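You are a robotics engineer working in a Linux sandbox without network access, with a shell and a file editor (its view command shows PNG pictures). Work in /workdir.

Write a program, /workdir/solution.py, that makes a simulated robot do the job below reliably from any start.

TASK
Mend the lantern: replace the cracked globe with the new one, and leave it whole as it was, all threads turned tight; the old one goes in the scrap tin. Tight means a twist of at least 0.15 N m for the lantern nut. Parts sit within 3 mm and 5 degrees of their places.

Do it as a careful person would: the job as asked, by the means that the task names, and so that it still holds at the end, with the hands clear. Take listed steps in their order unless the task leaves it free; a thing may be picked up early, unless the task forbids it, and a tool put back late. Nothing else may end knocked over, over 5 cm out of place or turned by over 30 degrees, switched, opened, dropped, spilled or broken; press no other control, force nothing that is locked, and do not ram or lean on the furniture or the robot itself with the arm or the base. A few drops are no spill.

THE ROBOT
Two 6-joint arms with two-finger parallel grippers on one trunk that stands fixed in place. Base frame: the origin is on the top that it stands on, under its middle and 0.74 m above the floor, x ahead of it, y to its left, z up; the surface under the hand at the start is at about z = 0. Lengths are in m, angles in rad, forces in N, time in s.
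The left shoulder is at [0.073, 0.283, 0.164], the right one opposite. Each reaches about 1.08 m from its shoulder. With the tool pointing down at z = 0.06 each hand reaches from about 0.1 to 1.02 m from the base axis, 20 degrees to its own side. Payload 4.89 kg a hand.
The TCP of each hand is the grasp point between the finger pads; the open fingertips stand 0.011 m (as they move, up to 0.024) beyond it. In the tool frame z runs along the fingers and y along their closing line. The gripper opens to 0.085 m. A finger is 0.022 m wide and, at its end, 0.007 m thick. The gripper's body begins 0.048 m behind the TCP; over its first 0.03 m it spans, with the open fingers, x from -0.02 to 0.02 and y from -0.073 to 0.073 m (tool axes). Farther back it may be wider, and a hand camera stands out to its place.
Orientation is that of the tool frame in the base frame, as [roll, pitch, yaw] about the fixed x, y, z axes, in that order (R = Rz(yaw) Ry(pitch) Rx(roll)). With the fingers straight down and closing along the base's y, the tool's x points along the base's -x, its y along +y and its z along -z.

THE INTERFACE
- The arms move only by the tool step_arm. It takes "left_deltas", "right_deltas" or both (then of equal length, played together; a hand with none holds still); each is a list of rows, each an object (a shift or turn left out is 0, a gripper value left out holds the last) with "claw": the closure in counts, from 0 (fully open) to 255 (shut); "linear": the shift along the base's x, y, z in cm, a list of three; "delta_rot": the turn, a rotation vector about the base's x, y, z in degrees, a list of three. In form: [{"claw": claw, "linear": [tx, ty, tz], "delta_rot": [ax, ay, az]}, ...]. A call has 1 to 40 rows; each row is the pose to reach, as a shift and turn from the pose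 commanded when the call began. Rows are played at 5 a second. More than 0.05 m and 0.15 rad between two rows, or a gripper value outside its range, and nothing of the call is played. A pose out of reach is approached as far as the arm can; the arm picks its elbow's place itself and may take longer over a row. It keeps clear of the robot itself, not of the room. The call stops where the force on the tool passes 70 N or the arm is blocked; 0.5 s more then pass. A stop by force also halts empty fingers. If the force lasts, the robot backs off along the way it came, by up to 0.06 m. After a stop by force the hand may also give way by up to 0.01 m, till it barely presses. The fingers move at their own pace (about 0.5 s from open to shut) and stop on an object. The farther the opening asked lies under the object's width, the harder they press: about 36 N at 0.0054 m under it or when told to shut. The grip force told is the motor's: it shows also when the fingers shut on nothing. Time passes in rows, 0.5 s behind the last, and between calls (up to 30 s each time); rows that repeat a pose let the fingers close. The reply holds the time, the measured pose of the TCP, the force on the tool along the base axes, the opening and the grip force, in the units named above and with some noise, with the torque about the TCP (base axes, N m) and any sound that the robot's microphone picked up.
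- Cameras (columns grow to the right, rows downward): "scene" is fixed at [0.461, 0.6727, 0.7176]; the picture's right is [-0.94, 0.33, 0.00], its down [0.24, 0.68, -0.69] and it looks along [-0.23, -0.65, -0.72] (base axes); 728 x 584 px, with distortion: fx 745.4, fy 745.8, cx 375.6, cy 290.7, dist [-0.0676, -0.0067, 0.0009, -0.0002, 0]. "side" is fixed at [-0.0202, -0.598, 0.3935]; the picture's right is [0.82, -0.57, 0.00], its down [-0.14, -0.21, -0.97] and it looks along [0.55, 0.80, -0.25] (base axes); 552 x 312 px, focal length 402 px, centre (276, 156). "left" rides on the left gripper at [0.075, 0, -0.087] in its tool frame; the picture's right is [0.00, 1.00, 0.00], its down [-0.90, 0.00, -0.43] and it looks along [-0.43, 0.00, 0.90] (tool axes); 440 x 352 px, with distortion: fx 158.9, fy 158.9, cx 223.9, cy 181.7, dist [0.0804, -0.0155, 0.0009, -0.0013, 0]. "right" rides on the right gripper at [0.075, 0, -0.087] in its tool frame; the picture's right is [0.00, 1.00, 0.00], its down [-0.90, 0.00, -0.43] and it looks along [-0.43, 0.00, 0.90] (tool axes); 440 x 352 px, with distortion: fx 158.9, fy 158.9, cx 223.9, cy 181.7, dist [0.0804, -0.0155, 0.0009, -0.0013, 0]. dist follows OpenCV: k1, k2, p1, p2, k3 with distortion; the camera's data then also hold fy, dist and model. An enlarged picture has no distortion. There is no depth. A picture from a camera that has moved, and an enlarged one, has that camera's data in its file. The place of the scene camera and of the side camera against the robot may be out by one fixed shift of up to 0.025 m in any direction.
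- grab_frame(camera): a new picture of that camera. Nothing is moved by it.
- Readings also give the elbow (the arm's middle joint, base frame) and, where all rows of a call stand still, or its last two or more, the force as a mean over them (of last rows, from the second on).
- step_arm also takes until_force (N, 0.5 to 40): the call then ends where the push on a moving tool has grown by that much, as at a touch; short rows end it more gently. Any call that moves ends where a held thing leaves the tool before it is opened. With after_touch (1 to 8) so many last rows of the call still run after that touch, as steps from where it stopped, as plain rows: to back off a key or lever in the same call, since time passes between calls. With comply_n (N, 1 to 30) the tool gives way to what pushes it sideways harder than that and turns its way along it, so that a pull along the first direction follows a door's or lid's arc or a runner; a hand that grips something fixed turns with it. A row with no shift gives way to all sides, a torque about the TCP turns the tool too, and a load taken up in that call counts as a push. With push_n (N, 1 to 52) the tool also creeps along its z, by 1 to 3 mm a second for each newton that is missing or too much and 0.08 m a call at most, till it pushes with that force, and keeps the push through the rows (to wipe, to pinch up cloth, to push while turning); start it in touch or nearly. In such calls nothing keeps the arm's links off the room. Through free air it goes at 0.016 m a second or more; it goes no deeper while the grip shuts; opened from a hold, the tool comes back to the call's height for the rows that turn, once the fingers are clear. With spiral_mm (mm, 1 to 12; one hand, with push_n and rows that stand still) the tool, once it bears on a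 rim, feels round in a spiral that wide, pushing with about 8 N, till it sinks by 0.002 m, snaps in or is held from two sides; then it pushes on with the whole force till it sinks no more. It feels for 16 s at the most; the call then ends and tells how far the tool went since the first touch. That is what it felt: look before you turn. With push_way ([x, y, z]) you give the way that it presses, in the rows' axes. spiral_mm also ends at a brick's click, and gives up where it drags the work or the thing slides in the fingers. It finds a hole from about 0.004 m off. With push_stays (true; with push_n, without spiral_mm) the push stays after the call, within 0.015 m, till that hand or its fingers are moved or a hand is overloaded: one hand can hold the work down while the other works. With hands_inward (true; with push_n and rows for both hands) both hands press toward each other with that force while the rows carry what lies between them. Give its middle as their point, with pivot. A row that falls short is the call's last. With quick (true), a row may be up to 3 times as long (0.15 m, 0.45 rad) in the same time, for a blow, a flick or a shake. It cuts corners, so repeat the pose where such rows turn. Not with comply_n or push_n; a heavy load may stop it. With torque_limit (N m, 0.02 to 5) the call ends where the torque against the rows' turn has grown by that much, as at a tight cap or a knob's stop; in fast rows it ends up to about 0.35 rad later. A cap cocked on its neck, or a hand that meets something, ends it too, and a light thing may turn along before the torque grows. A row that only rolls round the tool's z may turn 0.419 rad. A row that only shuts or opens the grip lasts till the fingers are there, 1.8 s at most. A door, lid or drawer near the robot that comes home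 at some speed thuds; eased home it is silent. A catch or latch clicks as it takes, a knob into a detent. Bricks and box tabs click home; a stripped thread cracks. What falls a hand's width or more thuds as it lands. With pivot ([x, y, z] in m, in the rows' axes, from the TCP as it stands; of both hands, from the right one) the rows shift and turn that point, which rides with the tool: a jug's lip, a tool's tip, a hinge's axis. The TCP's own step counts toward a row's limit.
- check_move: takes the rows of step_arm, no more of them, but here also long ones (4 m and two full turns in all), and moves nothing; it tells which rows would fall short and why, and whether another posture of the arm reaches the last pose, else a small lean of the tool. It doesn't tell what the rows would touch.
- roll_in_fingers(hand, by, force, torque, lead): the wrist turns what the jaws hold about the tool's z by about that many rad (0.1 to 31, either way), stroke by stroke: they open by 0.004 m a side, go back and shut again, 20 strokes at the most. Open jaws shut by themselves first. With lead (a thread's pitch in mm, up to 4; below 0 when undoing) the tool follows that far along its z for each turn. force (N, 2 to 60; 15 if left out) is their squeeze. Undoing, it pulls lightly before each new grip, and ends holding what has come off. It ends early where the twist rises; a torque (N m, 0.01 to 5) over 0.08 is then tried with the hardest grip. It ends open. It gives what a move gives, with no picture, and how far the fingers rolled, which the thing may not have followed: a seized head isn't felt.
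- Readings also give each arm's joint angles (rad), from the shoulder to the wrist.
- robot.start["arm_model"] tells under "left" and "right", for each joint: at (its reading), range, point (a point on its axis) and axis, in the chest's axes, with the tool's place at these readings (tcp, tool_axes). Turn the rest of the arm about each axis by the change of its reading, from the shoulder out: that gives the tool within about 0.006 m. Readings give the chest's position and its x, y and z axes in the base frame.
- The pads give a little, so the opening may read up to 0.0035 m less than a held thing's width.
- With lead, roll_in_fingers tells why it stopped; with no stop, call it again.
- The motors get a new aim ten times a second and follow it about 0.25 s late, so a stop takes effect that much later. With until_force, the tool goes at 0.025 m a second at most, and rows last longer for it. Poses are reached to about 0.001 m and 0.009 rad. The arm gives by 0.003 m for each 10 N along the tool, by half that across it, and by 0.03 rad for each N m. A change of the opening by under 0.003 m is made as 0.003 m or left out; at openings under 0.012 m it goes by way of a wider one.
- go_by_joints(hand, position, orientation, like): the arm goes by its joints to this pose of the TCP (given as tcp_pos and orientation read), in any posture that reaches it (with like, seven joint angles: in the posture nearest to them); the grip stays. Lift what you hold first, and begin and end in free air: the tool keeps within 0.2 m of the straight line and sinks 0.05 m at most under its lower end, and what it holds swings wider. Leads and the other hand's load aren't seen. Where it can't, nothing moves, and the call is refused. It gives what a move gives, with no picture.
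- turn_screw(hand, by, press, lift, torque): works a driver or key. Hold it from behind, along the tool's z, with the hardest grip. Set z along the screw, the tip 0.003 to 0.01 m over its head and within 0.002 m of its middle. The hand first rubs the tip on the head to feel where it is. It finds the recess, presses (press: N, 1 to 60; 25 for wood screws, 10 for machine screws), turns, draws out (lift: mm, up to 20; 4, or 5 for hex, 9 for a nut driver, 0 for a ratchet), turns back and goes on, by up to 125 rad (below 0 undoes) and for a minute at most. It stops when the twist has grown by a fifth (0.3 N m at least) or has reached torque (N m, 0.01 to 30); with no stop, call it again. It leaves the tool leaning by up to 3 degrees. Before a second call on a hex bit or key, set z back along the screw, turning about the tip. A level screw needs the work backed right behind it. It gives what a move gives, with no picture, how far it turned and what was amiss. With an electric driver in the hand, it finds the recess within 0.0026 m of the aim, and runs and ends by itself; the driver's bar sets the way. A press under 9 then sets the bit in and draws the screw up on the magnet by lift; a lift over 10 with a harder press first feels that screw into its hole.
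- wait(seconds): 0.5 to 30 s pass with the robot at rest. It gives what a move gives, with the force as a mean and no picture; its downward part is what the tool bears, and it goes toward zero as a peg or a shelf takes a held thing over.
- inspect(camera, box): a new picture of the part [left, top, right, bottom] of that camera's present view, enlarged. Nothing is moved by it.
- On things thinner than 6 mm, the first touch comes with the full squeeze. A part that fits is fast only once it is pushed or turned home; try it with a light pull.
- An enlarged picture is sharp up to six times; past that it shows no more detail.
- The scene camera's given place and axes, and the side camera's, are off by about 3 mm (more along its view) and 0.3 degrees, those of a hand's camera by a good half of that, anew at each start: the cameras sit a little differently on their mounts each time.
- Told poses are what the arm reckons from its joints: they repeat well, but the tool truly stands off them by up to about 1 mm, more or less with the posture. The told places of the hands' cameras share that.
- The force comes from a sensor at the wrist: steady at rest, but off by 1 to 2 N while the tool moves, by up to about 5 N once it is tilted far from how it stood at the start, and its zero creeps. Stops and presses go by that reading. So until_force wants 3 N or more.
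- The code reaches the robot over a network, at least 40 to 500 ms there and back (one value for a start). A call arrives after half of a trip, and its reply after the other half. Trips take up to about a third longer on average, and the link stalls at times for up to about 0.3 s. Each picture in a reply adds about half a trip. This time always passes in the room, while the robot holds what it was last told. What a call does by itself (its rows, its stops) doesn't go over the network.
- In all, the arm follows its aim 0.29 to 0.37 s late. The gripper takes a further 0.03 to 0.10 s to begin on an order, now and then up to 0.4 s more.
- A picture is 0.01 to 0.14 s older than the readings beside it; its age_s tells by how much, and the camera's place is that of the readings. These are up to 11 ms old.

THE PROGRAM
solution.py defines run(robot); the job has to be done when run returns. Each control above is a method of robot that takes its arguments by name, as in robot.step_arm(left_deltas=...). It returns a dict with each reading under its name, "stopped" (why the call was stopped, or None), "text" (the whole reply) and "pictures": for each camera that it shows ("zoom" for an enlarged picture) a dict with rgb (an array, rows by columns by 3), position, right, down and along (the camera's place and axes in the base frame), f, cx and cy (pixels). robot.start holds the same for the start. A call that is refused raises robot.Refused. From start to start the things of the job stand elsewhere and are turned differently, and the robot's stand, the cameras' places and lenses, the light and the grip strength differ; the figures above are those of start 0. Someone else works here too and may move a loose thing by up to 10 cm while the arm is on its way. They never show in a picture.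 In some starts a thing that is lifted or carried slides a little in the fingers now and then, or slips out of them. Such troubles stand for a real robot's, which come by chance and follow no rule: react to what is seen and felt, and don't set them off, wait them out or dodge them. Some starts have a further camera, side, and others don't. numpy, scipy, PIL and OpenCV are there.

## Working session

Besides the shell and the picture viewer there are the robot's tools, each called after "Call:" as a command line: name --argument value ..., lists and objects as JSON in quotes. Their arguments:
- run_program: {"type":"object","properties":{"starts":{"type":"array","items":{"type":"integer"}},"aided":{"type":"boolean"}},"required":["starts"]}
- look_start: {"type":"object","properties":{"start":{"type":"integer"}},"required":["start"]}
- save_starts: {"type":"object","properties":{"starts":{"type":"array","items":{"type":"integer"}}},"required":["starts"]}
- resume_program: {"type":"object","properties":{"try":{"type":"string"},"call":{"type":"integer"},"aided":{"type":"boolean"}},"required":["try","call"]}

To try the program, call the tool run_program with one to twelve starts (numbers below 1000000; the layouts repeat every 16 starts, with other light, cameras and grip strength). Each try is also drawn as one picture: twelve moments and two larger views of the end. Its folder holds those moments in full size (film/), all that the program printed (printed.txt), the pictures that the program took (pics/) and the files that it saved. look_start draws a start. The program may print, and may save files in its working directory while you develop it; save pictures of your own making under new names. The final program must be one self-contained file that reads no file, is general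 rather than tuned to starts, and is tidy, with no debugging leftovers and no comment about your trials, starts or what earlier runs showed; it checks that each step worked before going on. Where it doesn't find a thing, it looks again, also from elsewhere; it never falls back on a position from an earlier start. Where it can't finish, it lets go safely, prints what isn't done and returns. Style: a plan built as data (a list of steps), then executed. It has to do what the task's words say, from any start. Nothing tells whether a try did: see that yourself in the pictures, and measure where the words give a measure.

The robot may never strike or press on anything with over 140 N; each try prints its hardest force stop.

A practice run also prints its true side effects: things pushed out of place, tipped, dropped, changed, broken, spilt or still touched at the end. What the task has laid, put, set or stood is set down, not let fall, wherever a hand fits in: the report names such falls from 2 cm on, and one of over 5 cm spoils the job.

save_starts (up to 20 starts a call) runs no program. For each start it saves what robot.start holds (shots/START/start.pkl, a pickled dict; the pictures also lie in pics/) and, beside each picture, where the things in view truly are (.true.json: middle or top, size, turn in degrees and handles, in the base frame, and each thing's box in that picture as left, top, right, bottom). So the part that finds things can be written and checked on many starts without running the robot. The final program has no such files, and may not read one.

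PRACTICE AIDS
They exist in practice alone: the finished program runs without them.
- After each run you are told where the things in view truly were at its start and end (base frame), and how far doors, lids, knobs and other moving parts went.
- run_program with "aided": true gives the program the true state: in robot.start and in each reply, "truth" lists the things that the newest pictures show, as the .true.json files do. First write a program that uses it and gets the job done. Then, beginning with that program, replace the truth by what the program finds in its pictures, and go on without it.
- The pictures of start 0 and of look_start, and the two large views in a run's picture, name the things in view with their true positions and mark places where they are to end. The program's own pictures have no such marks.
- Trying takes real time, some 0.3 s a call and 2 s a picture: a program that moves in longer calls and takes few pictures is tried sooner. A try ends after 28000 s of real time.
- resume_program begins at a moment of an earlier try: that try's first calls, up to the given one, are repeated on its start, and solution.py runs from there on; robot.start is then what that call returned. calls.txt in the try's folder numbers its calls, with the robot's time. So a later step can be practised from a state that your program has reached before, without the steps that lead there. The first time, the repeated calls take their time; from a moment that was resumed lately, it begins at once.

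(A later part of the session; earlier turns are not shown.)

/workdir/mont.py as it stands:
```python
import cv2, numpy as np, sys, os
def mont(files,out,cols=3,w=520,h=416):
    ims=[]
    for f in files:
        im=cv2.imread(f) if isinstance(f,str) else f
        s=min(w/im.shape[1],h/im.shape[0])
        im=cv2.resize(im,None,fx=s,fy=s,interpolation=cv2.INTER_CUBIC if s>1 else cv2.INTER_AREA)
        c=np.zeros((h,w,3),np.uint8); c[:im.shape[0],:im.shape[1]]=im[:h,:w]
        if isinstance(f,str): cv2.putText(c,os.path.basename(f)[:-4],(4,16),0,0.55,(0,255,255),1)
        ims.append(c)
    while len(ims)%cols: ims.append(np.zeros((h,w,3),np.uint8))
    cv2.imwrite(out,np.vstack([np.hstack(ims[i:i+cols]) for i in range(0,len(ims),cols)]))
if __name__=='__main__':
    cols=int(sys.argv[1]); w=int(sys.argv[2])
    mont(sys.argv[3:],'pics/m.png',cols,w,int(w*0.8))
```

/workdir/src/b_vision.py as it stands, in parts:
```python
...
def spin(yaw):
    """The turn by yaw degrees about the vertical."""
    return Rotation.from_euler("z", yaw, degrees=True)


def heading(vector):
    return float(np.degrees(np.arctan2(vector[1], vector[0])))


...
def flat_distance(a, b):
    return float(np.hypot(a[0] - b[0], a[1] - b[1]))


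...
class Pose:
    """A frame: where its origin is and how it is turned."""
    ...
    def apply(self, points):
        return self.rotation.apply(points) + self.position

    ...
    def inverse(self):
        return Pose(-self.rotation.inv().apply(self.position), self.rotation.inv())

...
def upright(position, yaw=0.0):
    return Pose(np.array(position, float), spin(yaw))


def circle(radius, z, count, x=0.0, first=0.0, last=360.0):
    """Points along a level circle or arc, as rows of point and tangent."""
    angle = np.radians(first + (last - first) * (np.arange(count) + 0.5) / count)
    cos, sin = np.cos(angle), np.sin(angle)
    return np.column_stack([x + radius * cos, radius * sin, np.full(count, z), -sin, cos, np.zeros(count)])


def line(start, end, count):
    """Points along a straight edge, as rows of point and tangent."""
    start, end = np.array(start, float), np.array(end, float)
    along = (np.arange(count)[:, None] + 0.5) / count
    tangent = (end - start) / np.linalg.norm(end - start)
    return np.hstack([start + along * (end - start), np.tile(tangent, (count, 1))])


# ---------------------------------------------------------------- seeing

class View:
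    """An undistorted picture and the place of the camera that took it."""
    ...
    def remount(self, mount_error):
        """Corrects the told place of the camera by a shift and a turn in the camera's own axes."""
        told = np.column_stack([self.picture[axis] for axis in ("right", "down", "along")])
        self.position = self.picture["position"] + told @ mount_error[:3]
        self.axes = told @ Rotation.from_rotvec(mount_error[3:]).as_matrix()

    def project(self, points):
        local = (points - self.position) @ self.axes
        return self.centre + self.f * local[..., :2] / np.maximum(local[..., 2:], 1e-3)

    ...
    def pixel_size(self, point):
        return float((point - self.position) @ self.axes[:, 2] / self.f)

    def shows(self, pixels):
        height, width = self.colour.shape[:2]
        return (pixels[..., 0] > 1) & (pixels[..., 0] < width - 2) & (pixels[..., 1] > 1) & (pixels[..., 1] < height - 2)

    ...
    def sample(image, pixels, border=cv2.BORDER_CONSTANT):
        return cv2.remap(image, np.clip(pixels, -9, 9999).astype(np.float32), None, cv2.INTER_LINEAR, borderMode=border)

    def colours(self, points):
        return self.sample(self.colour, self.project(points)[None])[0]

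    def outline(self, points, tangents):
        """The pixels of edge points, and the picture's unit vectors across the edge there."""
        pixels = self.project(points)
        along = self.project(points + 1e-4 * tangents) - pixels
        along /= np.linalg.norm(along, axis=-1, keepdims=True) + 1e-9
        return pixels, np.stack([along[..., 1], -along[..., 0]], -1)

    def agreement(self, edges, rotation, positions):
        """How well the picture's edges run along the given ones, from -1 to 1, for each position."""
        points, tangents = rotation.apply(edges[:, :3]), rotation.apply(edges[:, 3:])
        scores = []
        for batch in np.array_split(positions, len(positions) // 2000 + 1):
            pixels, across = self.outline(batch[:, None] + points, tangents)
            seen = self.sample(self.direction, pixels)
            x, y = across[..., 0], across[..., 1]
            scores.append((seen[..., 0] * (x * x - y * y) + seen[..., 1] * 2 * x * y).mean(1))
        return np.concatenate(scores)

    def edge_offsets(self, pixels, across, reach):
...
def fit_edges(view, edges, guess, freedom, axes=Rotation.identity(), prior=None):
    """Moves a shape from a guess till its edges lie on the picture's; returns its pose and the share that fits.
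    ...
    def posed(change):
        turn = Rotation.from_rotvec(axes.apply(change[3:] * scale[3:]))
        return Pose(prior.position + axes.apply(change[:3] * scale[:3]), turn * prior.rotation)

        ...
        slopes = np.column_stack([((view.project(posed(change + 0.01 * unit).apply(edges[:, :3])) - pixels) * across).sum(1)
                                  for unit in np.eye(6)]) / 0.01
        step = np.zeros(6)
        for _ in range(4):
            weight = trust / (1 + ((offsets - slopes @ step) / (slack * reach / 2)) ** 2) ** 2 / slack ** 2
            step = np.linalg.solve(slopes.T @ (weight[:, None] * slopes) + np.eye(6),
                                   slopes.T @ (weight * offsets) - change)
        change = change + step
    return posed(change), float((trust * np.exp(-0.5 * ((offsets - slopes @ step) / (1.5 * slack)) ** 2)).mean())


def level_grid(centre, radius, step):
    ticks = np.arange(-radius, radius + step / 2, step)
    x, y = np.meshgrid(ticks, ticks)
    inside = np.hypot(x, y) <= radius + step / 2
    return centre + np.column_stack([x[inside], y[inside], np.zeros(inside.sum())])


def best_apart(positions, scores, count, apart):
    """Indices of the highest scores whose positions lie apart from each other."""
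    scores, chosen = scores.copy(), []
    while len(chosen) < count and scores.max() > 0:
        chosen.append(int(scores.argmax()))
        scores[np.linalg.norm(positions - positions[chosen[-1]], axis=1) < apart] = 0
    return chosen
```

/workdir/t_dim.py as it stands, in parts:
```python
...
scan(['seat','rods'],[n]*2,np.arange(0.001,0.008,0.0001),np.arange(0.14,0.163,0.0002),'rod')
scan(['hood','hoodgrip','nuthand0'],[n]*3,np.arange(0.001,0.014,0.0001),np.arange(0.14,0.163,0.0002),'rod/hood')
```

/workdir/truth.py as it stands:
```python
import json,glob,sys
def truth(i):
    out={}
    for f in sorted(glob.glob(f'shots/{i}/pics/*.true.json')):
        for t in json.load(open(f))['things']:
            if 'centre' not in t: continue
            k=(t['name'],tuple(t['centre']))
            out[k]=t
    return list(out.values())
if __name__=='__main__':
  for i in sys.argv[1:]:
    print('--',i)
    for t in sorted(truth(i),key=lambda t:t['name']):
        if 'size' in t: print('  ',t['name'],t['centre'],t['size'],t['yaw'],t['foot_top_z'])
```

```bash
cd /workdir && cat > src/a_head.py <<'E'
"""Mends the lantern with one hand and the camera on it.

The nuts and the hood come off and wait on the work board, the cracked globe goes into the scrap tin, the new
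one onto the tank, and the hood and the nuts go back. PLAN, at the end, lists the steps. Lengths are in metres,
angles in degrees.
"""
from dataclasses import dataclass
from typing import Callable

import cv2
import numpy as np
from scipy.optimize import least_squares
from scipy.spatial.transform import Rotation

BOARD_TOP = 0.012
ROD_SPAN = 0.048
FAINT_EDGE = 3.0


E
python3 - <<'E'
s=open('/workdir/src/b_vision.py').read()
s=s.replace('''    def project(self, points):''','''    def shrunk(self, factor):
        """The same view with pixels that many times as large."""
        if factor <= 1.2:
            return self
        rgb = cv2.resize(self.picture["rgb"], None, fx=1 / factor, fy=1 / factor, interpolation=cv2.INTER_AREA)
        cx, cy = (self.centre + 0.5) / factor - 0.5
        return View({**self.picture, "rgb": rgb, "f": self.f / factor, "cx": cx, "cy": cy}, self.mount_error)

    def project(self, points):''')
s=s.replace('''        self.position = self.picture["position"] + told @ mount_error[:3]
''','''        self.mount_error = mount_error
        self.position = self.picture["position"] + told @ mount_error[:3]
''')
s=s.replace('''    def colours(self, points):
        return self.sample(self.colour, self.project(points)[None])[0]
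''','''    def tinted(self, patch, tint, positions):
        """The share of the patch's points that show the tint, for each position."""
        return np.concatenate([tint(*np.moveaxis(self.sample(self.colour, self.project(batch[:, None] + patch)), -1, 0))
                               for batch in in_batches(positions)]).mean(1)
''')
s=s.replace("for batch in np.array_split(positions, len(positions) // 2000 + 1):","for batch in in_batches(positions):")
s=s.replace('''# ---------------------------------------------------------------- seeing

''','''def flanks(radius, low, high, eye, count, x=0.0):
    """The two edges that an upright cylinder shows to the eye."""
    towards = eye[:2] - [x, 0.0]
    aside = np.arccos(min(1.0, radius / max(np.linalg.norm(towards), 1e-6)))
    feet = [(x + radius * np.cos(angle), radius * np.sin(angle)) for angle in np.radians(heading(towards)) + [-aside, aside] * np.ones(2)]
    return np.vstack([line([*foot, low], [*foot, high], count) for foot in feet])


def moved(edges, pose):
    return np.hstack([pose.apply(edges[:, :3]), pose.rotation.apply(edges[:, 3:])])


def in_batches(positions):
    return np.array_split(positions, len(positions) // 2000 + 1)


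# ---------------------------------------------------------------- seeing

''')
open('/workdir/src/b_vision.py','w').write(s)
E
cat > src/c_shapes.py <<'E'


# ---------------------------------------------------------------- the parts

def is_brass(red, green, blue):
    return (green - blue > 0.25 * green) & (green > 0.6 * red) & (red > 0.85 * green) & (red > 120)


def is_red(red, green, blue):
    return (red > 1.35 * green) & (red - green > 2.5 * (green - blue))


def is_pale(red, green, blue):
    return (np.minimum(red, blue) > 0.72 * green) & (green > 0.8 * np.maximum(red, blue)) & (green > 100)


def is_anything(red, green, blue):
    return red + green + blue > 0


def nut_edges(eye):
    corners = circle(0.0145, 0.0, 12)[:, :3]
    return np.vstack([line(corners[k - 1], corners[k], 5) for k in range(12)] + [circle(0.0035, 0.0, 20)])


def hood_edges(eye):
    bend = np.degrees(np.arccos((0.033 - 0.012) / ROD_SPAN))
    normal = spin(bend).apply([1.0, 0.0, 0.0])
    sides = [line(0.033 * normal * mirror, ([ROD_SPAN, 0, 0] + 0.012 * normal) * mirror, 10)
             for mirror in ([1, 1, 1], [1, -1, 1])]
    half = np.vstack(sides + [circle(0.012, 0.0, 10, ROD_SPAN, -bend, bend), circle(0.0036, 0.0, 12, ROD_SPAN)])
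    return np.vstack([half, moved(half, upright([0, 0, 0], 180)), circle(0.019, 0.0425, 40)])


def globe_edges(eye):
    return np.vstack([circle(0.027, 0.0, 48), circle(0.0235, 0.0, 48)])


def rod_edges(eye):
    away = heading(-eye)
    return np.vstack([circle(0.0019, 0.0, 16), circle(0.003, -0.0014, 8, 0.0, away - 70, away + 70),
                      flanks(0.003, -0.011, -0.002, eye, 8)])


def tin_edges(eye):
    side = np.vstack([line([half, -0.055, 0], [half, 0.055, 0], 12) for half in (0.07, 0.066)])
    return np.vstack([moved(side, upright([0, 0, 0], yaw)) for yaw in (0, 90, 180, 270)])


def tank_edges(eye):
    rods = [circle(0.0055, 0.1436, 14, x) for x in (-ROD_SPAN, ROD_SPAN)]
    return np.vstack(rods + [circle(0.032, 0.062, 36), circle(0.0298, 0.062, 36), circle(0.009, 0.076, 20)])


@dataclass(frozen=True)
class Shape:
    """How a thing looks, in its own frame."""
    edges: Callable      # its edges as seen from a point
    patch: np.ndarray    # points on it ...
    tint: Callable       # ... and the test for their colour
    period: float        # the turn after which it looks the same, 0 if it is round
    size: float          # half its width
    grain: float         # the pixel size that is enough to find it
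    likeness: float      # the least share of its edges that has to fit


NUT = Shape(nut_edges, circle(0.009, 0.0, 8)[:, :3], is_brass, 30, 0.0145, 0.001, 0.55)
HOOD = Shape(hood_edges, circle(0.012, 0.045, 8)[:, :3], is_red, 180, 0.06, 0.0012, 0.45)
GLOBE = Shape(globe_edges, circle(0.025, 0.0, 8)[:, :3], is_anything, 0, 0.027, 0.0008, 0.5)
ROD = Shape(rod_edges, np.zeros((1, 3)), is_anything, 0, 0.003, 0.0002, 0.5)
TIN = Shape(tin_edges, circle(0.045, -0.021, 8)[:, :3], is_pale, 90, 0.07, 0.002, 0.4)
TANK = Shape(tank_edges, circle(0.045, 0.052, 12)[:, :3], is_red, 180, 0.066, 0.001, 0.4)

SLIDE = (0.003, 0.003, 0, 0, 0, 0)


def refine(view, shape, guess, freedom=SLIDE, **options):
    """Fits a shape near a guess; one that isn't round may also turn about its own axis."""
    freedom = (*freedom[:5], 5 if shape.period else 0)
    return fit_edges(view, shape.edges(guess.inverse().apply(view.position)), guess, freedom, **options)


def sightings(view, shape, guess, radius, turn=180.0):
    """The poses level with a guess and within radius and turn of it where the shape shows, with likeness; best first."""
    coarse = view.shrunk(shape.grain / view.pixel_size(guess.position))
    step = 1.2 * coarse.pixel_size(guess.position)
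    positions = level_grid(guess.position, radius, step)
    positions = positions[coarse.shows(coarse.project(positions))]
    if len(positions):
        positions = positions[coarse.tinted(shape.patch, shape.tint, positions) > 0.55]
    if not len(positions):
        return []
    turn = min(turn, shape.period / 2)
    turns = [spin(yaw) * guess.rotation for yaw in np.linspace(-turn, turn, 2 * int(np.radians(turn) * shape.size / step / 1.5) + 1) * (turn > np.degrees(1.5 * step / shape.size))]
    edges = shape.edges(guess.inverse().apply(view.position))[::2]
    scores = np.array([coarse.agreement(edges, rotation, positions) for rotation in turns])
    found = []
    for best in best_apart(positions, scores.max(0), 4, shape.size / 2):
        pose = Pose(positions[best], turns[scores[:, best].argmax()])
        found.append(refine(view, shape, refine(coarse, shape, pose)[0]))
    return sorted(found, key=lambda sighting: -sighting[1])
E
cat > t_find.py <<'E'
import sys,time,pickle
for f in ('a_head','b_vision','c_shapes'): exec(open(f'src/{f}.py').read())
from truth import truth
np.set_printoptions(precision=4,suppress=True,linewidth=200)
L=lambda t,r='007_start0':pickle.load(open(f'runs/{r}/pk_{t}.pkl','rb'))
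def closed(eye):
    return np.vstack([moved(hood_edges(eye),upright([0,0,0.1476]))]+[moved(circle(0.0142,0,40),upright([x,0,0.163])) for x in (-ROD_SPAN,ROD_SPAN)])
LANT=Shape(closed,circle(0.012,0.193,8)[:,:3],is_red,180,0.06,0.0015,0.4)
def show(name,res,T):
    print('  ',name,' | '.join(f"{p.position[:2]} y{p.yaw:.0f} q{q:.2f}"+(' *' if any(flat_distance(p.position,t)<0.008 for t in T) else '') for p,q in res[:4]))
for i in (0,1,2,3,4,5,7,8):
    d=L('survey',f'009_start{i}'); v=View(d['pic'],np.zeros(6)); T=truth(i); c=lambda n:[t['centre'] for t in T if t['name']==n]
    print(i); t=time.time()
    show('nut',sightings(v,NUT,upright([0.35,0.1,0.163]),0.35),c('lantern nut')); t1=time.time()
    show('lan',sightings(v,LANT,upright([0.35,0.1,0.0]),0.35),c('lantern tank')); t2=time.time()
    show('glo',sightings(v,GLOBE,upright([0.35,0.1,0.102]),0.35),c('globe')); t3=time.time()
    show('tin',sightings(v,TIN,upright([0.35,0.1,0.037]),0.35),c('scrap tin')); print('    t',np.diff([t,t1,t2,t3,time.time()]))
E
python3 t_find.py
```

```text
0
   nut [0.3452 0.0533] y-14 q0.87 * | [0.3396 0.1488] y-15 q0.86 * | [0.3381 0.1431] y-16 q0.36 * | [0.3417 0.058 ] y12 q0.31 *
   lan [0.3423 0.101 ] y-87 q0.65 * | [0.3072 0.1135] y47 q0.38 | [0.3048 0.0779] y-32 q0.34 | [ 0.4493 -0.0225] y-79 q0.30
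   glo [0.3512 0.2239] y-0 q0.88 * | [0.4799 0.0524] y0 q0.49 | [0.3584 0.1024] y0 q0.47 | [0.4801 0.0647] y-0 q0.46
   tin [ 0.3259 -0.0963] y2 q0.70 * | [ 0.5214 -0.0911] y-16 q0.51 | [0.5651 0.1922] y0 q0.46 | [0.5402 0.0499] y-4 q0.42
    t [0.1127 1.2054 0.5118 3.07  ]
1
   nut [0.3875 0.0369] y-5 q0.96 * | [ 0.3557 -0.0536] y-4 q0.92 * | [ 0.5105 -0.0158] y-15 q0.52 | [0.3814 0.0315] y12 q0.32
   lan [ 0.3715 -0.0082] y71 q0.74 * | [0.34   0.0301] y8 q0.50 | [0.4802 0.0035] y-85 q0.44 | [ 0.5289 -0.1282] y-53 q0.38
   glo [0.4013 0.1808] y-0 q0.98 * | [0.5185 0.0815] y0 q0.52 | [ 0.399  -0.0405] y0 q0.49 | [ 0.5355 -0.0259] y0 q0.48
   tin [ 0.3535 -0.1563] y-3 q0.53 | [0.5968 0.229 ] y4 q0.45 | [0.6622 0.2307] y-0 q0.39 | [0.5968 0.0901] y8 q0.37
    t [0.0882 1.2836 0.4895 6.3666]
2
   nut [0.3653 0.0907] y16 q0.93 * | [0.3188 0.0072] y15 q0.91 * | [0.5333 0.1674] y-14 q0.59 | [0.4729 0.0965] y-14 q0.57
   lan [0.342 0.049] y61 q0.69 * | [0.4643 0.016 ] y-73 q0.41 | [0.3173 0.0895] y1 q0.41 | [0.3133 0.0471] y-82 q0.36
   glo [0.3925 0.1861] y-0 q0.96 * | [0.4932 0.1051] y-0 q0.51 | [0.3571 0.0347] y-0 q0.51 | [0.4926 0.0922] y-0 q0.49
   tin [ 0.3185 -0.1458] y-2 q0.77 * | [ 0.5478 -0.0405] y-2 q0.50 | [ 0.3571 -0.1472] y-2 q0.49 | [0.5738 0.0983] y7 q0.41
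    t [0.0837 0.9687 0.4742 3.3601]
3
   nut [0.3745 0.1711] y2 q0.96 * | [0.3992 0.2642] y1 q0.95 * | [0.4069 0.2686] y14 q0.33 | [0.3788 0.1641] y-13 q0.32 *
   lan [0.3867 0.2175] y75 q0.74 * | [0.334 0.197] y-33 q0.44 | [0.3265 0.1687] y3 q0.42 | [0.475  0.0782] y31 q0.39
   glo [0.4569 0.3474] y-0 q0.80 * | [0.5227 0.1765] y0 q0.53 | [0.5308 0.0695] y0 q0.51 | [0.4182 0.2516] y0 q0.50
   tin [0.3514 0.0129] y-14 q0.78 * | [ 0.5966 -0.0871] y-12 q0.58 | [0.5964 0.1925] y2 q0.55 | [0.5999 0.0566] y2 q0.52
    t [0.0825 0.8322 0.4775 3.9416]
4
   nut [0.306  0.0925] y1 q0.79 * | [ 0.2843 -0.0021] y-0 q0.76 * | [0.5272 0.0235] y13 q0.54 | [0.2861 0.0067] y-3 q0.33 *
   lan [0.2954 0.0447] y77 q0.63 * | [ 0.471  -0.0265] y-57 q0.44 | [ 0.4696 -0.146 ] y-56 q0.39 | [0.2639 0.0705] y26 q0.38
   glo [0.2836 0.1811] y-0 q0.84 * | [ 0.4856 -0.058 ] y0 q0.49 | [0.3001 0.0291] y0 q0.49 | [0.4844 0.0687] y0 q0.43
   tin [ 0.3011 -0.1461] y-36 q0.54 | [ 0.5397 -0.0805] y-14 q0.50 | [0.5548 0.0578] y-11 q0.43 | [0.2456 0.2037] y3 q0.36
    t [0.082  0.9261 0.4583 5.4232]
5
   nut [0.3272 0.1938] y13 q0.93 * | [0.3799 0.2747] y-17 q0.89 * | [0.5201 0.1072] y14 q0.41 | [0.5196 0.053 ] y15 q0.31
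   lan [0.3537 0.2341] y57 q0.71 * | [0.5088 0.0624] y69 q0.41 | [0.5087 0.0974] y-72 q0.40 | [0.3407 0.1477] y-74 q0.35
   glo [0.3537 0.3919] y-0 q0.61 * | [0.3729 0.2735] y-0 q0.53 | [0.5507 0.1985] y0 q0.50 | [0.5451 0.1867] y-0 q0.45
   tin [ 0.3829 -0.0322] y-1 q0.62 | [0.3794 0.0015] y-1 q0.50 | [0.6192 0.2106] y3 q0.43 | [ 0.4195 -0.0043] y-1 q0.36
    t [0.0949 1.1773 0.4587 3.867 ]
7
   nut [0.2725 0.0776] y-2 q0.97 * | [0.2995 0.1698] y-1 q0.96 * | [0.2793 0.0861] y12 q0.40 | [0.2991 0.1634] y0 q0.39 *
   lan [0.2859 0.1236] y74 q0.74 * | [0.2491 0.1196] y-61 q0.41 | [0.3139 0.1017] y30 q0.41 | [0.4426 0.0765] y-76 q0.39
   glo [0.3264 0.2577] y-0 q0.98 * | [0.588  0.0468] y-0 q0.53 | [0.285  0.1287] y-0 q0.52 | [0.5917 0.031 ] y-0 q0.47
   tin [ 0.3129 -0.0915] y-2 q0.62 | [0.5419 0.1844] y1 q0.56 | [ 0.3135 -0.127 ] y2 q0.49 | [0.5161 0.3264] y20 q0.45
    t [0.0848 0.9087 0.4646 2.6635]
8
   nut [0.3693 0.0043] y-3 q0.92 * | [0.4018 0.0943] y-1 q0.90 * | [0.3949 0.0856] y2 q0.41 | [0.4113 0.1022] y-2 q0.40
   lan [0.3853 0.0494] y70 q0.72 * | [0.351  0.0486] y-68 q0.47 | [ 0.4864 -0.0707] y-57 q0.39 | [0.3642 0.0778] y20 q0.37
   glo [0.456  0.2005] y0 q0.78 * | [0.519 0.005] y0 q0.50 | [0.417  0.0339] y0 q0.46 | [0.5191 0.1264] y-0 q0.46
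   tin [ 0.378  -0.1922] y1 q0.45 | [0.5882 0.1348] y-5 q0.40 | [ 0.6089 -0.008 ] y-4 q0.37 | [ 0.395  -0.2105] y11 q0.30
    t [0.088  0.9598 0.4907 4.9392]
```

```bash
cd /workdir && cat > t_lib.py <<'E'
import sys,time,pickle
for f in ('a_head','b_vision','c_shapes'): exec(open(f'/workdir/src/{f}.py').read())
from truth import truth
from mont import mont
np.set_printoptions(precision=4,suppress=True,linewidth=200)
L=lambda t,r='007_start0':pickle.load(open(f'/workdir/runs/{r}/pk_{t}.pkl','rb'))
def draw(v,shape,pose,k=2,crop=None):
    im=cv2.resize(v.picture['rgb'][:,:,::-1],None,fx=k,fy=k,interpolation=cv2.INTER_CUBIC)
    E=shape.edges(pose.inverse().apply(v.position)) if hasattr(shape,'edges') else shape
    px=(v.project(pose.apply(E[:,:3]))+0.5)*k-0.5
    for p in px: cv2.circle(im,(int(round(p[0]*16)),int(round(p[1]*16))),16,(255,255,0),-1,cv2.LINE_AA,4)
    if crop:
        lo=np.maximum(px.min(0)-crop,0).astype(int); hi=(px.max(0)+crop).astype(int); im=im[lo[1]:hi[1],lo[0]:hi[0]]
    return im
E
python3 - <<'E'
exec(open('t_lib.py').read())
ims=[]
v=View(L('tin')['pic'],np.zeros(6)); ims.append(draw(v,TIN,upright([0.330,-0.096,0.037],1),crop=40))
v=View(L('survey','009_start7')['pic'],np.zeros(6)); ims.append(draw(v,TIN,upright([0.316,-0.107,0.037],-2),6,crop=60))
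v=View(L('survey','009_start3')['pic'],np.zeros(6)); ims.append(draw(v,TIN,upright([0.3514,0.0129,0.037],-14),6,crop=60))
v=View(L('nuthand0')['pic'],np.zeros(6)); r=sightings(v,ROD,upright([0.346,0.052,0.160]),0.005); print([(p.position,q) for p,q in r]); ims.append(draw(v,ROD,r[0][0],8,crop=60))
v=View(L('hood')['pic'],np.zeros(6)); r=sightings(v,HOOD,upright([0.344,0.1,0.1476],-87),0.01,10); print([(p.position,p.yaw,q) for p,q in r]); ims.append(draw(v,HOOD,r[0][0],2,crop=20))
v=View(L('seat')['pic'],np.zeros(6)); r=sightings(v,TANK,upright([0.344,0.1,0.],-87),0.01,10); print([(p.position,p.yaw,q) for p,q in r]); ims.append(draw(v,TANK,r[0][0],2,crop=20))
mont(ims,'pics/m.png',3,600,500)
E
```

```text
[(array([0.3464, 0.0526, 0.16  ]), 0.8326742369372516), (array([0.3456, 0.0567, 0.16  ]), 0.5541277400760933), (array([0.3466, 0.0543, 0.16  ]), 0.47832561916726685), (array([0.3469, 0.0487, 0.16  ]), 0.38959023427083)]
[(array([0.3438, 0.101 , 0.1476]), -86.59457551265264, 0.7172321501005088)]
[(array([0.3429, 0.1011, 0.    ]), -86.68519272362168, 0.9179992308339485)]
```

View /workdir/pics/m.png

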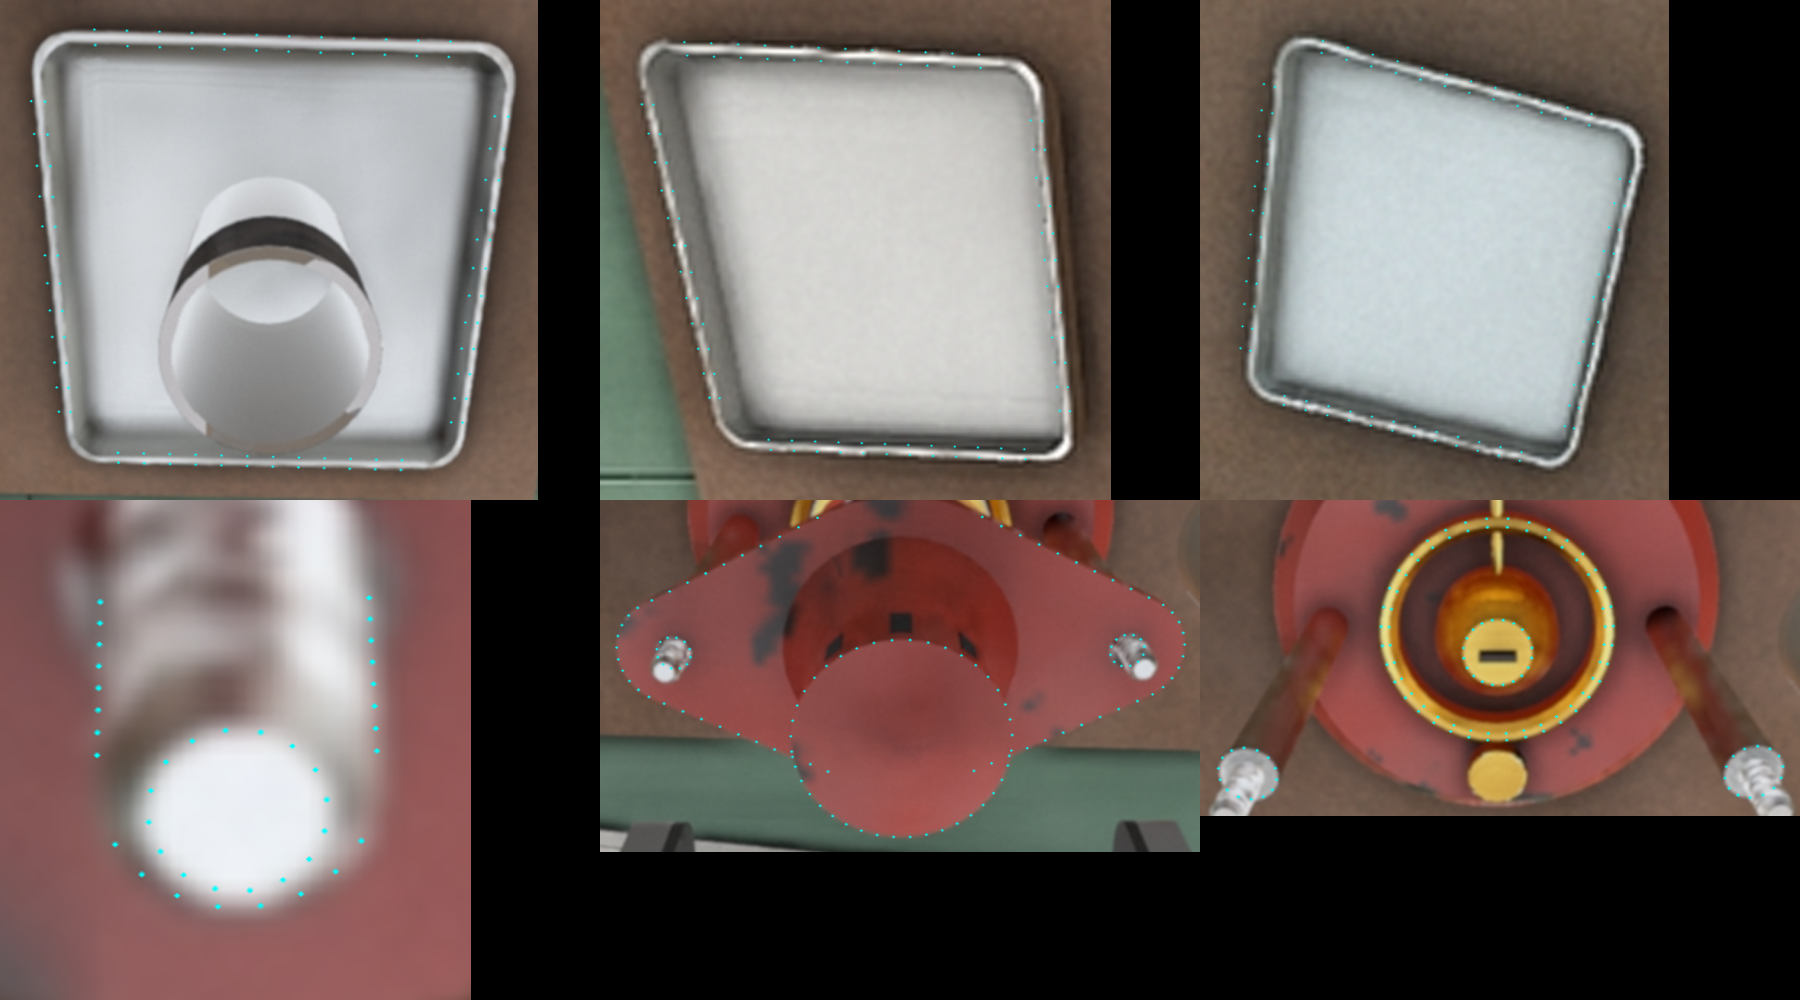

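```bash
cd /workdir && python3 - <<'E'
s=open('src/b_vision.py').read()
s=s.replace('''    return posed(change), float((trust * np.exp(-0.5 * ((offsets - slopes @ step) / (1.5 * slack)) ** 2)).mean())
''','''    close = np.exp(-0.5 * ((offsets - slopes @ step) / (1.5 * slack)) ** 2)
    parallel = np.maximum(view.parallel(pixels[None] + offsets[:, None] * across, across)[0], 0)
    return posed(change), float((close * parallel * (trust > 0)).mean())
''')
s=s.replace('''        scores = []
        for batch in in_batches(positions):
            pixels, across = self.outline(batch[:, None] + points, tangents)
            seen = self.sample(self.direction, pixels)
            x, y = across[..., 0], across[..., 1]
            scores.append((seen[..., 0] * (x * x - y * y) + seen[..., 1] * 2 * x * y).mean(1))
        return np.concatenate(scores)
''','''        return np.concatenate([self.parallel(*self.outline(batch[:, None] + points, tangents)).mean(1)
                               for batch in in_batches(positions)])
''')
s=s.replace('''    def agreement(self''','''    def parallel(self, pixels, across):
        """1 where the picture has a clear edge square to across, -1 where it has one along it, 0 where it has none."""
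        seen, x, y = self.sample(self.direction, pixels), across[..., 0], across[..., 1]
        return seen[..., 0] * (x * x - y * y) + seen[..., 1] * 2 * x * y

    def agreement(self''')
open('src/b_vision.py','w').write(s)
s=open('src/c_shapes.py').read()
s=s.replace('''    side = np.vstack([line([half, -0.055, 0], [half, 0.055, 0], 12) for half in (0.07, 0.066)])
''','''    side = np.vstack([edge for bend in (0.012, 0.009) for edge in (
        line([0.057 + bend, -0.057, 0], [0.057 + bend, 0.057, 0], 10),
        moved(circle(bend, 0.0, 6, 0.0, 0, 90), upright([0.057, 0.057, 0])))])
''')
s=s.replace("circle(0.0019, 0.0, 16)","circle(0.0021, 0.0, 16)")
s=s.replace("scores.max(0), 4, shape.size / 2)","scores.max(0), 6, 6 * step)")
s=s.replace("circle(0.045, -0.021, 8)[:, :3], is_pale, 90, 0.07, 0.002","circle(0.045, -0.021, 8)[:, :3], is_pale, 90, 0.07, 0.0015")
open('src/c_shapes.py','w').write(s)
E
python3 t_find.py
```

```text
0
   nut [0.3452 0.0533] y-14 q0.83 * | [0.3396 0.1488] y-15 q0.82 * | [0.3357 0.1381] y-10 q0.20 | [0.3432 0.0594] y18 q0.17 *
   lan [0.3423 0.101 ] y-87 q0.58 * | [0.3598 0.1052] y-65 q0.31 | [0.3072 0.1135] y47 q0.28 | [0.329  0.0978] y-70 q0.25
   glo [0.3512 0.2239] y-0 q0.87 * | [0.3584 0.1024] y0 q0.43 | [0.4801 0.0647] y0 q0.36 | [0.4799 0.0524] y0 q0.36
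   tin [ 0.3278 -0.0945] y4 q0.52 * | [ 0.3333 -0.0994] y3 q0.51 * | [ 0.3324 -0.0837] y1 q0.47 | [ 0.3276 -0.0829] y3 q0.43
    t [0.1178 1.2713 0.4567 9.0163]
1
   nut [0.3875 0.0369] y-5 q0.91 * | [ 0.3557 -0.0536] y-4 q0.83 * | [ 0.5105 -0.0158] y-15 q0.33 | [ 0.5082 -0.0246] y-13 q0.27
   lan [ 0.3715 -0.0082] y71 q0.63 * | [0.34   0.0301] y8 q0.33 | [0.3403 0.0459] y-11 q0.32 | [0.3474 0.0107] y33 q0.32
   glo [0.4013 0.1808] y-0 q0.95 * | [ 0.399  -0.0405] y0 q0.44 | [0.5185 0.0815] y0 q0.37 | [0.5279 0.0829] y0 q0.37
   tin [ 0.3562 -0.1726] y-4 q0.58 * | [ 0.3571 -0.1728] y-3 q0.58 * | [ 0.3572 -0.1571] y-4 q0.45 | [ 0.3545 -0.1571] y-3 q0.39
    t [ 0.1118  1.051   0.4826 17.2808]
2
   nut [0.3653 0.0907] y16 q0.89 * | [0.3188 0.0072] y15 q0.87 * | [0.5333 0.1674] y-14 q0.42 | [0.4729 0.0965] y-14 q0.32
   lan [0.342 0.049] y61 q0.61 * | [0.3316 0.0566] y45 q0.32 | [0.3582 0.0432] y81 q0.29 | [0.3173 0.0895] y1 q0.28
   glo [0.3925 0.1861] y-0 q0.93 * | [0.3571 0.0347] y-0 q0.45 | [0.4932 0.1051] y-0 q0.39 | [0.4923 0.0922] y0 q0.36
   tin [ 0.3221 -0.1458] y-2 q0.72 * | [ 0.3226 -0.1307] y-2 q0.51 | [ 0.3196 -0.1306] y-2 q0.42 | [ 0.3199 -0.1545] y2 q0.37 *
    t [0.177  1.0787 0.4813 8.7437]
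3
   nut [0.3745 0.1711] y2 q0.92 * | [0.3992 0.2642] y1 q0.90 * | [0.3717 0.1601] y8 q0.21 | [0.3953 0.2599] y17 q0.20 *
   lan [0.3867 0.2175] y75 q0.64 * | [0.3763 0.222 ] y62 q0.32 | [0.3999 0.2119] y58 q0.32 | [0.334 0.197] y-33 q0.29
   glo [0.4569 0.3474] y-0 q0.74 * | [0.4182 0.2516] y0 q0.45 | [0.5308 0.0695] y0 q0.39 | [0.5227 0.1765] y0 q0.37
   tin [0.3514 0.0164] y-14 q0.74 * | [0.3521 0.0129] y-15 q0.62 * | [0.3558 0.0227] y-14 q0.47 | [0.3443 0.0149] y-14 q0.46 *
    t [ 0.105   0.9145  0.4967 10.7304]
4
   nut [0.306  0.0925] y1 q0.74 * | [ 0.2843 -0.0021] y-0 q0.71 * | [0.5272 0.0235] y13 q0.36 | [0.2857 0.0066] y18 q0.22 *
   lan [0.2954 0.0447] y77 q0.56 * | [0.3147 0.0449] y-81 q0.28 | [0.2823 0.0498] y60 q0.28 | [0.2639 0.0705] y26 q0.27
   glo [0.2836 0.1811] y-0 q0.76 * | [0.3001 0.0291] y0 q0.46 | [ 0.4856 -0.058 ] y0 q0.35 | [0.4769 0.0686] y0 q0.34
   tin [ 0.3099 -0.1539] y-34 q0.40 | [ 0.3028 -0.17  ] y-37 q0.39 * | [ 0.3051 -0.1613] y-35 q0.39 * | [ 0.3015 -0.1476] y-35 q0.39
    t [ 0.1107  1.0824  0.4997 15.8399]
5
   nut [0.3272 0.1938] y13 q0.87 * | [0.3799 0.2747] y-17 q0.84 * | [0.5202 0.1789] y-18 q0.32 | [0.5201 0.1072] y14 q0.23
   lan [0.3537 0.2341] y57 q0.61 * | [0.3709 0.2275] y79 q0.32 | [0.3421 0.2394] y72 q0.30 | [0.3407 0.1477] y-74 q0.25
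   glo [0.3537 0.3919] y-0 q0.60 * | [0.3729 0.2735] y-0 q0.42 | [0.5507 0.1985] y0 q0.36 | [0.5506 0.3061] y-0 q0.33
   tin [ 0.3853 -0.011 ] y-1 q0.68 | [ 0.3813 -0.0088] y-0 q0.62 | [ 0.3739 -0.0106] y-2 q0.50 | [0.3844 0.0014] y1 q0.50
    t [ 0.1141  1.2463  0.5328 10.3608]
7
   nut [0.2725 0.0776] y-2 q0.94 * | [0.2995 0.1698] y-1 q0.93 * | [0.2991 0.1634] y0 q0.24 * | [0.2793 0.0861] y12 q0.22
   lan [0.2859 0.1236] y74 q0.66 * | [0.2674 0.1252] y-84 q0.33 | [0.2491 0.1196] y-61 q0.30 | [0.3139 0.1017] y30 q0.29
   glo [0.3264 0.2577] y-0 q0.97 * | [0.285  0.1287] y-0 q0.49 | [0.588  0.0468] y-0 q0.38 | [0.4683 0.1767] y-0 q0.35
   tin [ 0.3152 -0.1067] y-2 q0.68 * | [ 0.315  -0.1104] y-2 q0.56 * | [ 0.3117 -0.106 ] y-3 q0.49 * | [ 0.3129 -0.0927] y-2 q0.49
    t [0.1034 1.1245 0.5173 7.1087]
8
   nut [0.3693 0.0043] y-3 q0.88 * | [0.4018 0.0943] y-1 q0.85 * | [ 0.4842 -0.113 ] y16 q0.30 | [0.4135 0.0963] y20 q0.18
   lan [0.3853 0.0494] y70 q0.63 * | [0.351  0.0486] y-68 q0.31 | [0.37   0.0524] y89 q0.31 | [0.3541 0.0991] y-6 q0.28
   glo [0.456  0.2005] y0 q0.72 * | [0.417  0.0339] y0 q0.44 | [0.5146 0.0184] y-0 q0.37 | [0.519 0.005] y0 q0.37
   tin [ 0.3843 -0.2087] y1 q0.48 * | [ 0.3832 -0.2062] y-1 q0.45 * | [ 0.3874 -0.207 ] y-2 q0.41 * | [ 0.377  -0.1926] y0 q0.38
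    t [ 0.1364  1.0409  0.5076 12.5719]
```

```bash
cd /workdir && cat > t_hand.py <<'E'
exec(open('t_lib.py').read())
def tool(d): return Pose(np.array(d['p']),Rotation.from_euler('xyz',d['rpy']))
def inhand(v,shape,hand,nominal,pad=0.012):
    pivot=hand.apply([0,0,pad]); ax=hand.rotation.apply([0,1,0]); out=[]
    for pitch in range(-15,16,5):
        r=Rotation.from_rotvec(ax*pitch,degrees=True)
        g=Pose(pivot+r.apply(nominal.position-pivot),r*nominal.rotation)
        for p,q in sightings(v,shape,g,0.012,5 if shape is HOOD else 180)[:1]:
            pr=Pose(g.position,p.rotation)
            for vv in (v.shrunk(shape.grain/v.pixel_size(p.position)),v):
                p,q=refine(vv,shape,p,(0.004,0.002,0.004,1,5,5),axes=hand.rotation,prior=pr)
            out.append((q,pitch,p))
    return sorted(out,key=lambda o:-o[0])
def rep(tag,run,shape,z,yaw=0):
    d=L(tag,run); v=View(d['pic'],np.zeros(6)); h=tool(d); t=time.time()
    o=inhand(v,shape,h,upright(h.position+[0,0,z],yaw))
    T=[(t['centre'],t['tilt']) for t in d['truth'] if 'centre' in t and flat_distance(t['centre'],h.position)<0.02 and t['centre'][2]>h.position[2]-0.06]
    print(run,tag,'w',d['w'],'%.1fs'%(time.time()-t),[(np.array(c)-h.position,tl) for c,tl in T][:2])
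    for q,pi,p in o[:3]:
        r=h.inverse()*p; a=r.rotation.apply(UP); print('     q%.2f'%q,pi,r.position*1000,'pitch %.1f roll %.1f'%(np.degrees(a[0]),np.degrees(a[1])))
    return draw(v,shape,o[0][2],2,40) if o else np.zeros((9,9,3),np.uint8)
ims=[]
for t in ('nutgrip0','nuthand0','nuthand1'): ims.append(rep(t,'007_start0',NUT,-0.014))
for t in ('hoodgrip','hoodhand'): ims.append(rep(t,'007_start0',HOOD,-0.048,-87))
for t in ('oldgrip','oldhand'): ims.append(rep(t,'007_start0',GLOBE,0.007))
for i in (0,1,2,3,4,5,7,8): ims.append(rep('held0',f'009_start{i}',GLOBE,0.007))
ims.append(rep('held1','009_start4',GLOBE,0.007))
mont(ims,'pics/m.png',4,440,380)
E
python3 t_hand.py
```

```text
007_start0 nutgrip0 w 0.0288 0.3s [(array([-0.0003, -0.0003, -0.0228]), 0)]
     q0.88 -15 [-0.3953  0.6556 14.6245] pitch 0.5 roll -0.1
     q0.87 15 [-0.1858  0.6616 14.3165] pitch 0.1 roll 0.1
     q0.87 -5 [-0.247   0.6541 14.4102] pitch 0.3 roll 0.1
007_start0 nuthand0 w 0.0288 0.4s [(array([-0.0001, -0.0003, -0.0219]), 0)]
     q0.85 -15 [-0.0532  0.1466 14.2287] pitch 0.7 roll -0.1
     q0.84 5 [ 0.1956  0.1168 13.8785] pitch 0.3 roll -0.1
     q0.84 -10 [ 0.0913  0.1235 14.0296] pitch 0.5 roll -0.1
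007_start0 nuthand1 w 0.028 0.4s [(array([ 0.0006,  0.0002, -0.0218]), 0)]
     q0.79 -10 [ 0.7879  0.6121 13.4451] pitch 0.3 roll 0.2
     q0.78 -5 [ 0.8852  0.6105 13.3143] pitch 0.1 roll 0.2
     q0.78 0 [ 0.9401  0.6121 13.2299] pitch -0.0 roll 0.2
007_start0 hoodgrip w 0.0376 0.4s [(array([ 0.0009, -0.001 , -0.0258]), 0)]
     q0.51 -5 [-0.2443  0.8828 48.6611] pitch -0.1 roll 0.2
     q0.50 0 [-0.2461  0.8401 48.7202] pitch -0.1 roll 0.2
     q0.50 5 [-0.2426  0.8466 48.7202] pitch -0.1 roll 0.2
007_start0 hoodhand w 0.0376 0.4s [(array([ 0.0014, -0.0002, -0.0262]), 0)]
     q0.58 0 [-0.2145  0.9922 48.5323] pitch 0.9 roll 0.0
     q0.58 -5 [-0.2119  0.9833 48.5283] pitch 0.9 roll 0.0
     q0.39 -10 [ 0.2124  0.6103 48.8355] pitch 7.9 roll -0.8
007_start0 oldgrip w 0.054 0.4s [(array([-0.0005,  0.0005, -0.0494]), 0), (array([ 0.0005,  0.0005, -0.0384]), 0)]
     q0.76 0 [ 0.8218  0.3796 -7.2897] pitch -0.4 roll 0.1
     q0.76 -5 [ 0.7949  0.3833 -7.2648] pitch -0.4 roll 0.2
     q0.56 5 [-2.1754  0.4524 -6.1632] pitch -3.4 roll -0.0
007_start0 oldhand w 0.054 0.4s [(array([-0.0003,  0.0002, -0.0381]), 0)]
     q0.73 -5 [ 1.2087  0.2334 -7.4123] pitch -0.4 roll -0.0
     q0.72 0 [ 1.2216  0.2313 -7.4394] pitch -0.5 roll -0.1
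     q0.53 5 [-1.8928  0.1249 -6.1027] pitch -3.3 roll -0.4
009_start0 held0 w 0.0532 0.4s [(array([ 0.0008,  0.0002, -0.038 ]), 0)]
     q0.67 0 [ 0.3142  0.6432 -6.8783] pitch -0.1 roll 0.4
     q0.53 -10 [ 2.442   0.087  -6.8133] pitch 4.8 roll -0.3
     q0.52 5 [-3.0028  0.5445 -5.7652] pitch -4.0 roll 0.1
009_start1 held0 w 0.054 0.4s [(array([ 0.    , -0.0005, -0.0384]), 0)]
     q0.74 0 [ 1.1676  1.2791 -6.1273] pitch 0.7 roll -0.1
     q0.62 10 [-1.5846  1.4072 -5.5924] pitch -3.7 roll 0.5
     q0.62 5 [-1.4025  1.3304 -5.7032] pitch -3.7 roll 0.3
009_start2 held0 w 0.0536 0.4s [(array([-0.0008, -0.0009, -0.0386]), 0)]
     q0.73 0 [-0.5315 -0.5121 -4.7077] pitch 0.4 roll 0.5
     q0.73 5 [-0.5102 -0.505  -4.749 ] pitch 0.4 roll 0.6
     q0.61 10 [-3.336  -0.5982 -4.0286] pitch -3.4 roll 0.2
009_start3 held0 w 0.0527 0.4s [(array([ 0.0002,  0.0003, -0.038 ]), 0)]
     q0.75 0 [ 3.0601  2.3016 -6.6124] pitch 0.7 roll 0.5
     q0.63 5 [-0.2778  1.8496 -5.2906] pitch -2.6 roll -0.5
     q0.53 -10 [ 0.1965  1.8414 -4.3109] pitch 8.1 roll -0.2
009_start4 held0 w 0.0541 0.4s [(array([-0.0005,  0.0022, -0.0379]), 7)]
     q0.72 0 [ -1.2778  -1.2723 -10.7744] pitch -6.2 roll -0.8
     q0.72 5 [ -1.2949  -1.29   -10.7594] pitch -6.2 roll -0.8
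     q0.52 10 [-4.4234 -0.8686 -9.6431] pitch -9.3 roll 0.3
009_start5 held0 w 0.0541 0.4s [(array([ 0.0002,  0.0002, -0.0389]), 0)]
     q0.78 0 [ 1.6074 -0.9427 -7.8516] pitch 0.3 roll -0.0
     q0.65 5 [-1.5222 -0.8674 -6.7555] pitch -3.0 roll 0.3
     q0.55 10 [-6.2197 -0.6473 -4.7827] pitch -7.3 roll 0.7
009_start7 held0 w 0.054 0.4s [(array([-0.0002, -0.0003, -0.0385]), 0)]
     q0.73 0 [-0.0032  3.2305 -6.7508] pitch 0.6 roll -0.3
     q0.61 5 [-2.6861  3.191  -6.2205] pitch -3.2 roll -0.3
     q0.60 10 [-2.6159  3.2111 -6.245 ] pitch -3.2 roll -0.2
009_start8 held0 w 0.0505 0.4s []
     q0.30 -15 [ 3.1119  2.0905 -6.4272] pitch 12.9 roll -0.6
     q0.27 -5 [ 5.1741  1.2911 -9.4395] pitch 8.8 roll -0.4
     q0.26 0 [ 2.0293  3.7982 -5.2104] pitch -1.7 roll -0.1
009_start4 held1 w 0.0535 0.4s [(array([-0.0002,  0.    , -0.0389]), 0)]
     q0.80 -5 [  1.6364  -1.219  -10.9147] pitch 0.8 roll 0.0
     q0.62 0 [-1.4349 -1.0967 -9.9621] pitch -2.6 roll 0.5
     q0.57 5 [-2.7139 -0.9558 -9.4333] pitch -3.8 roll 0.8
```

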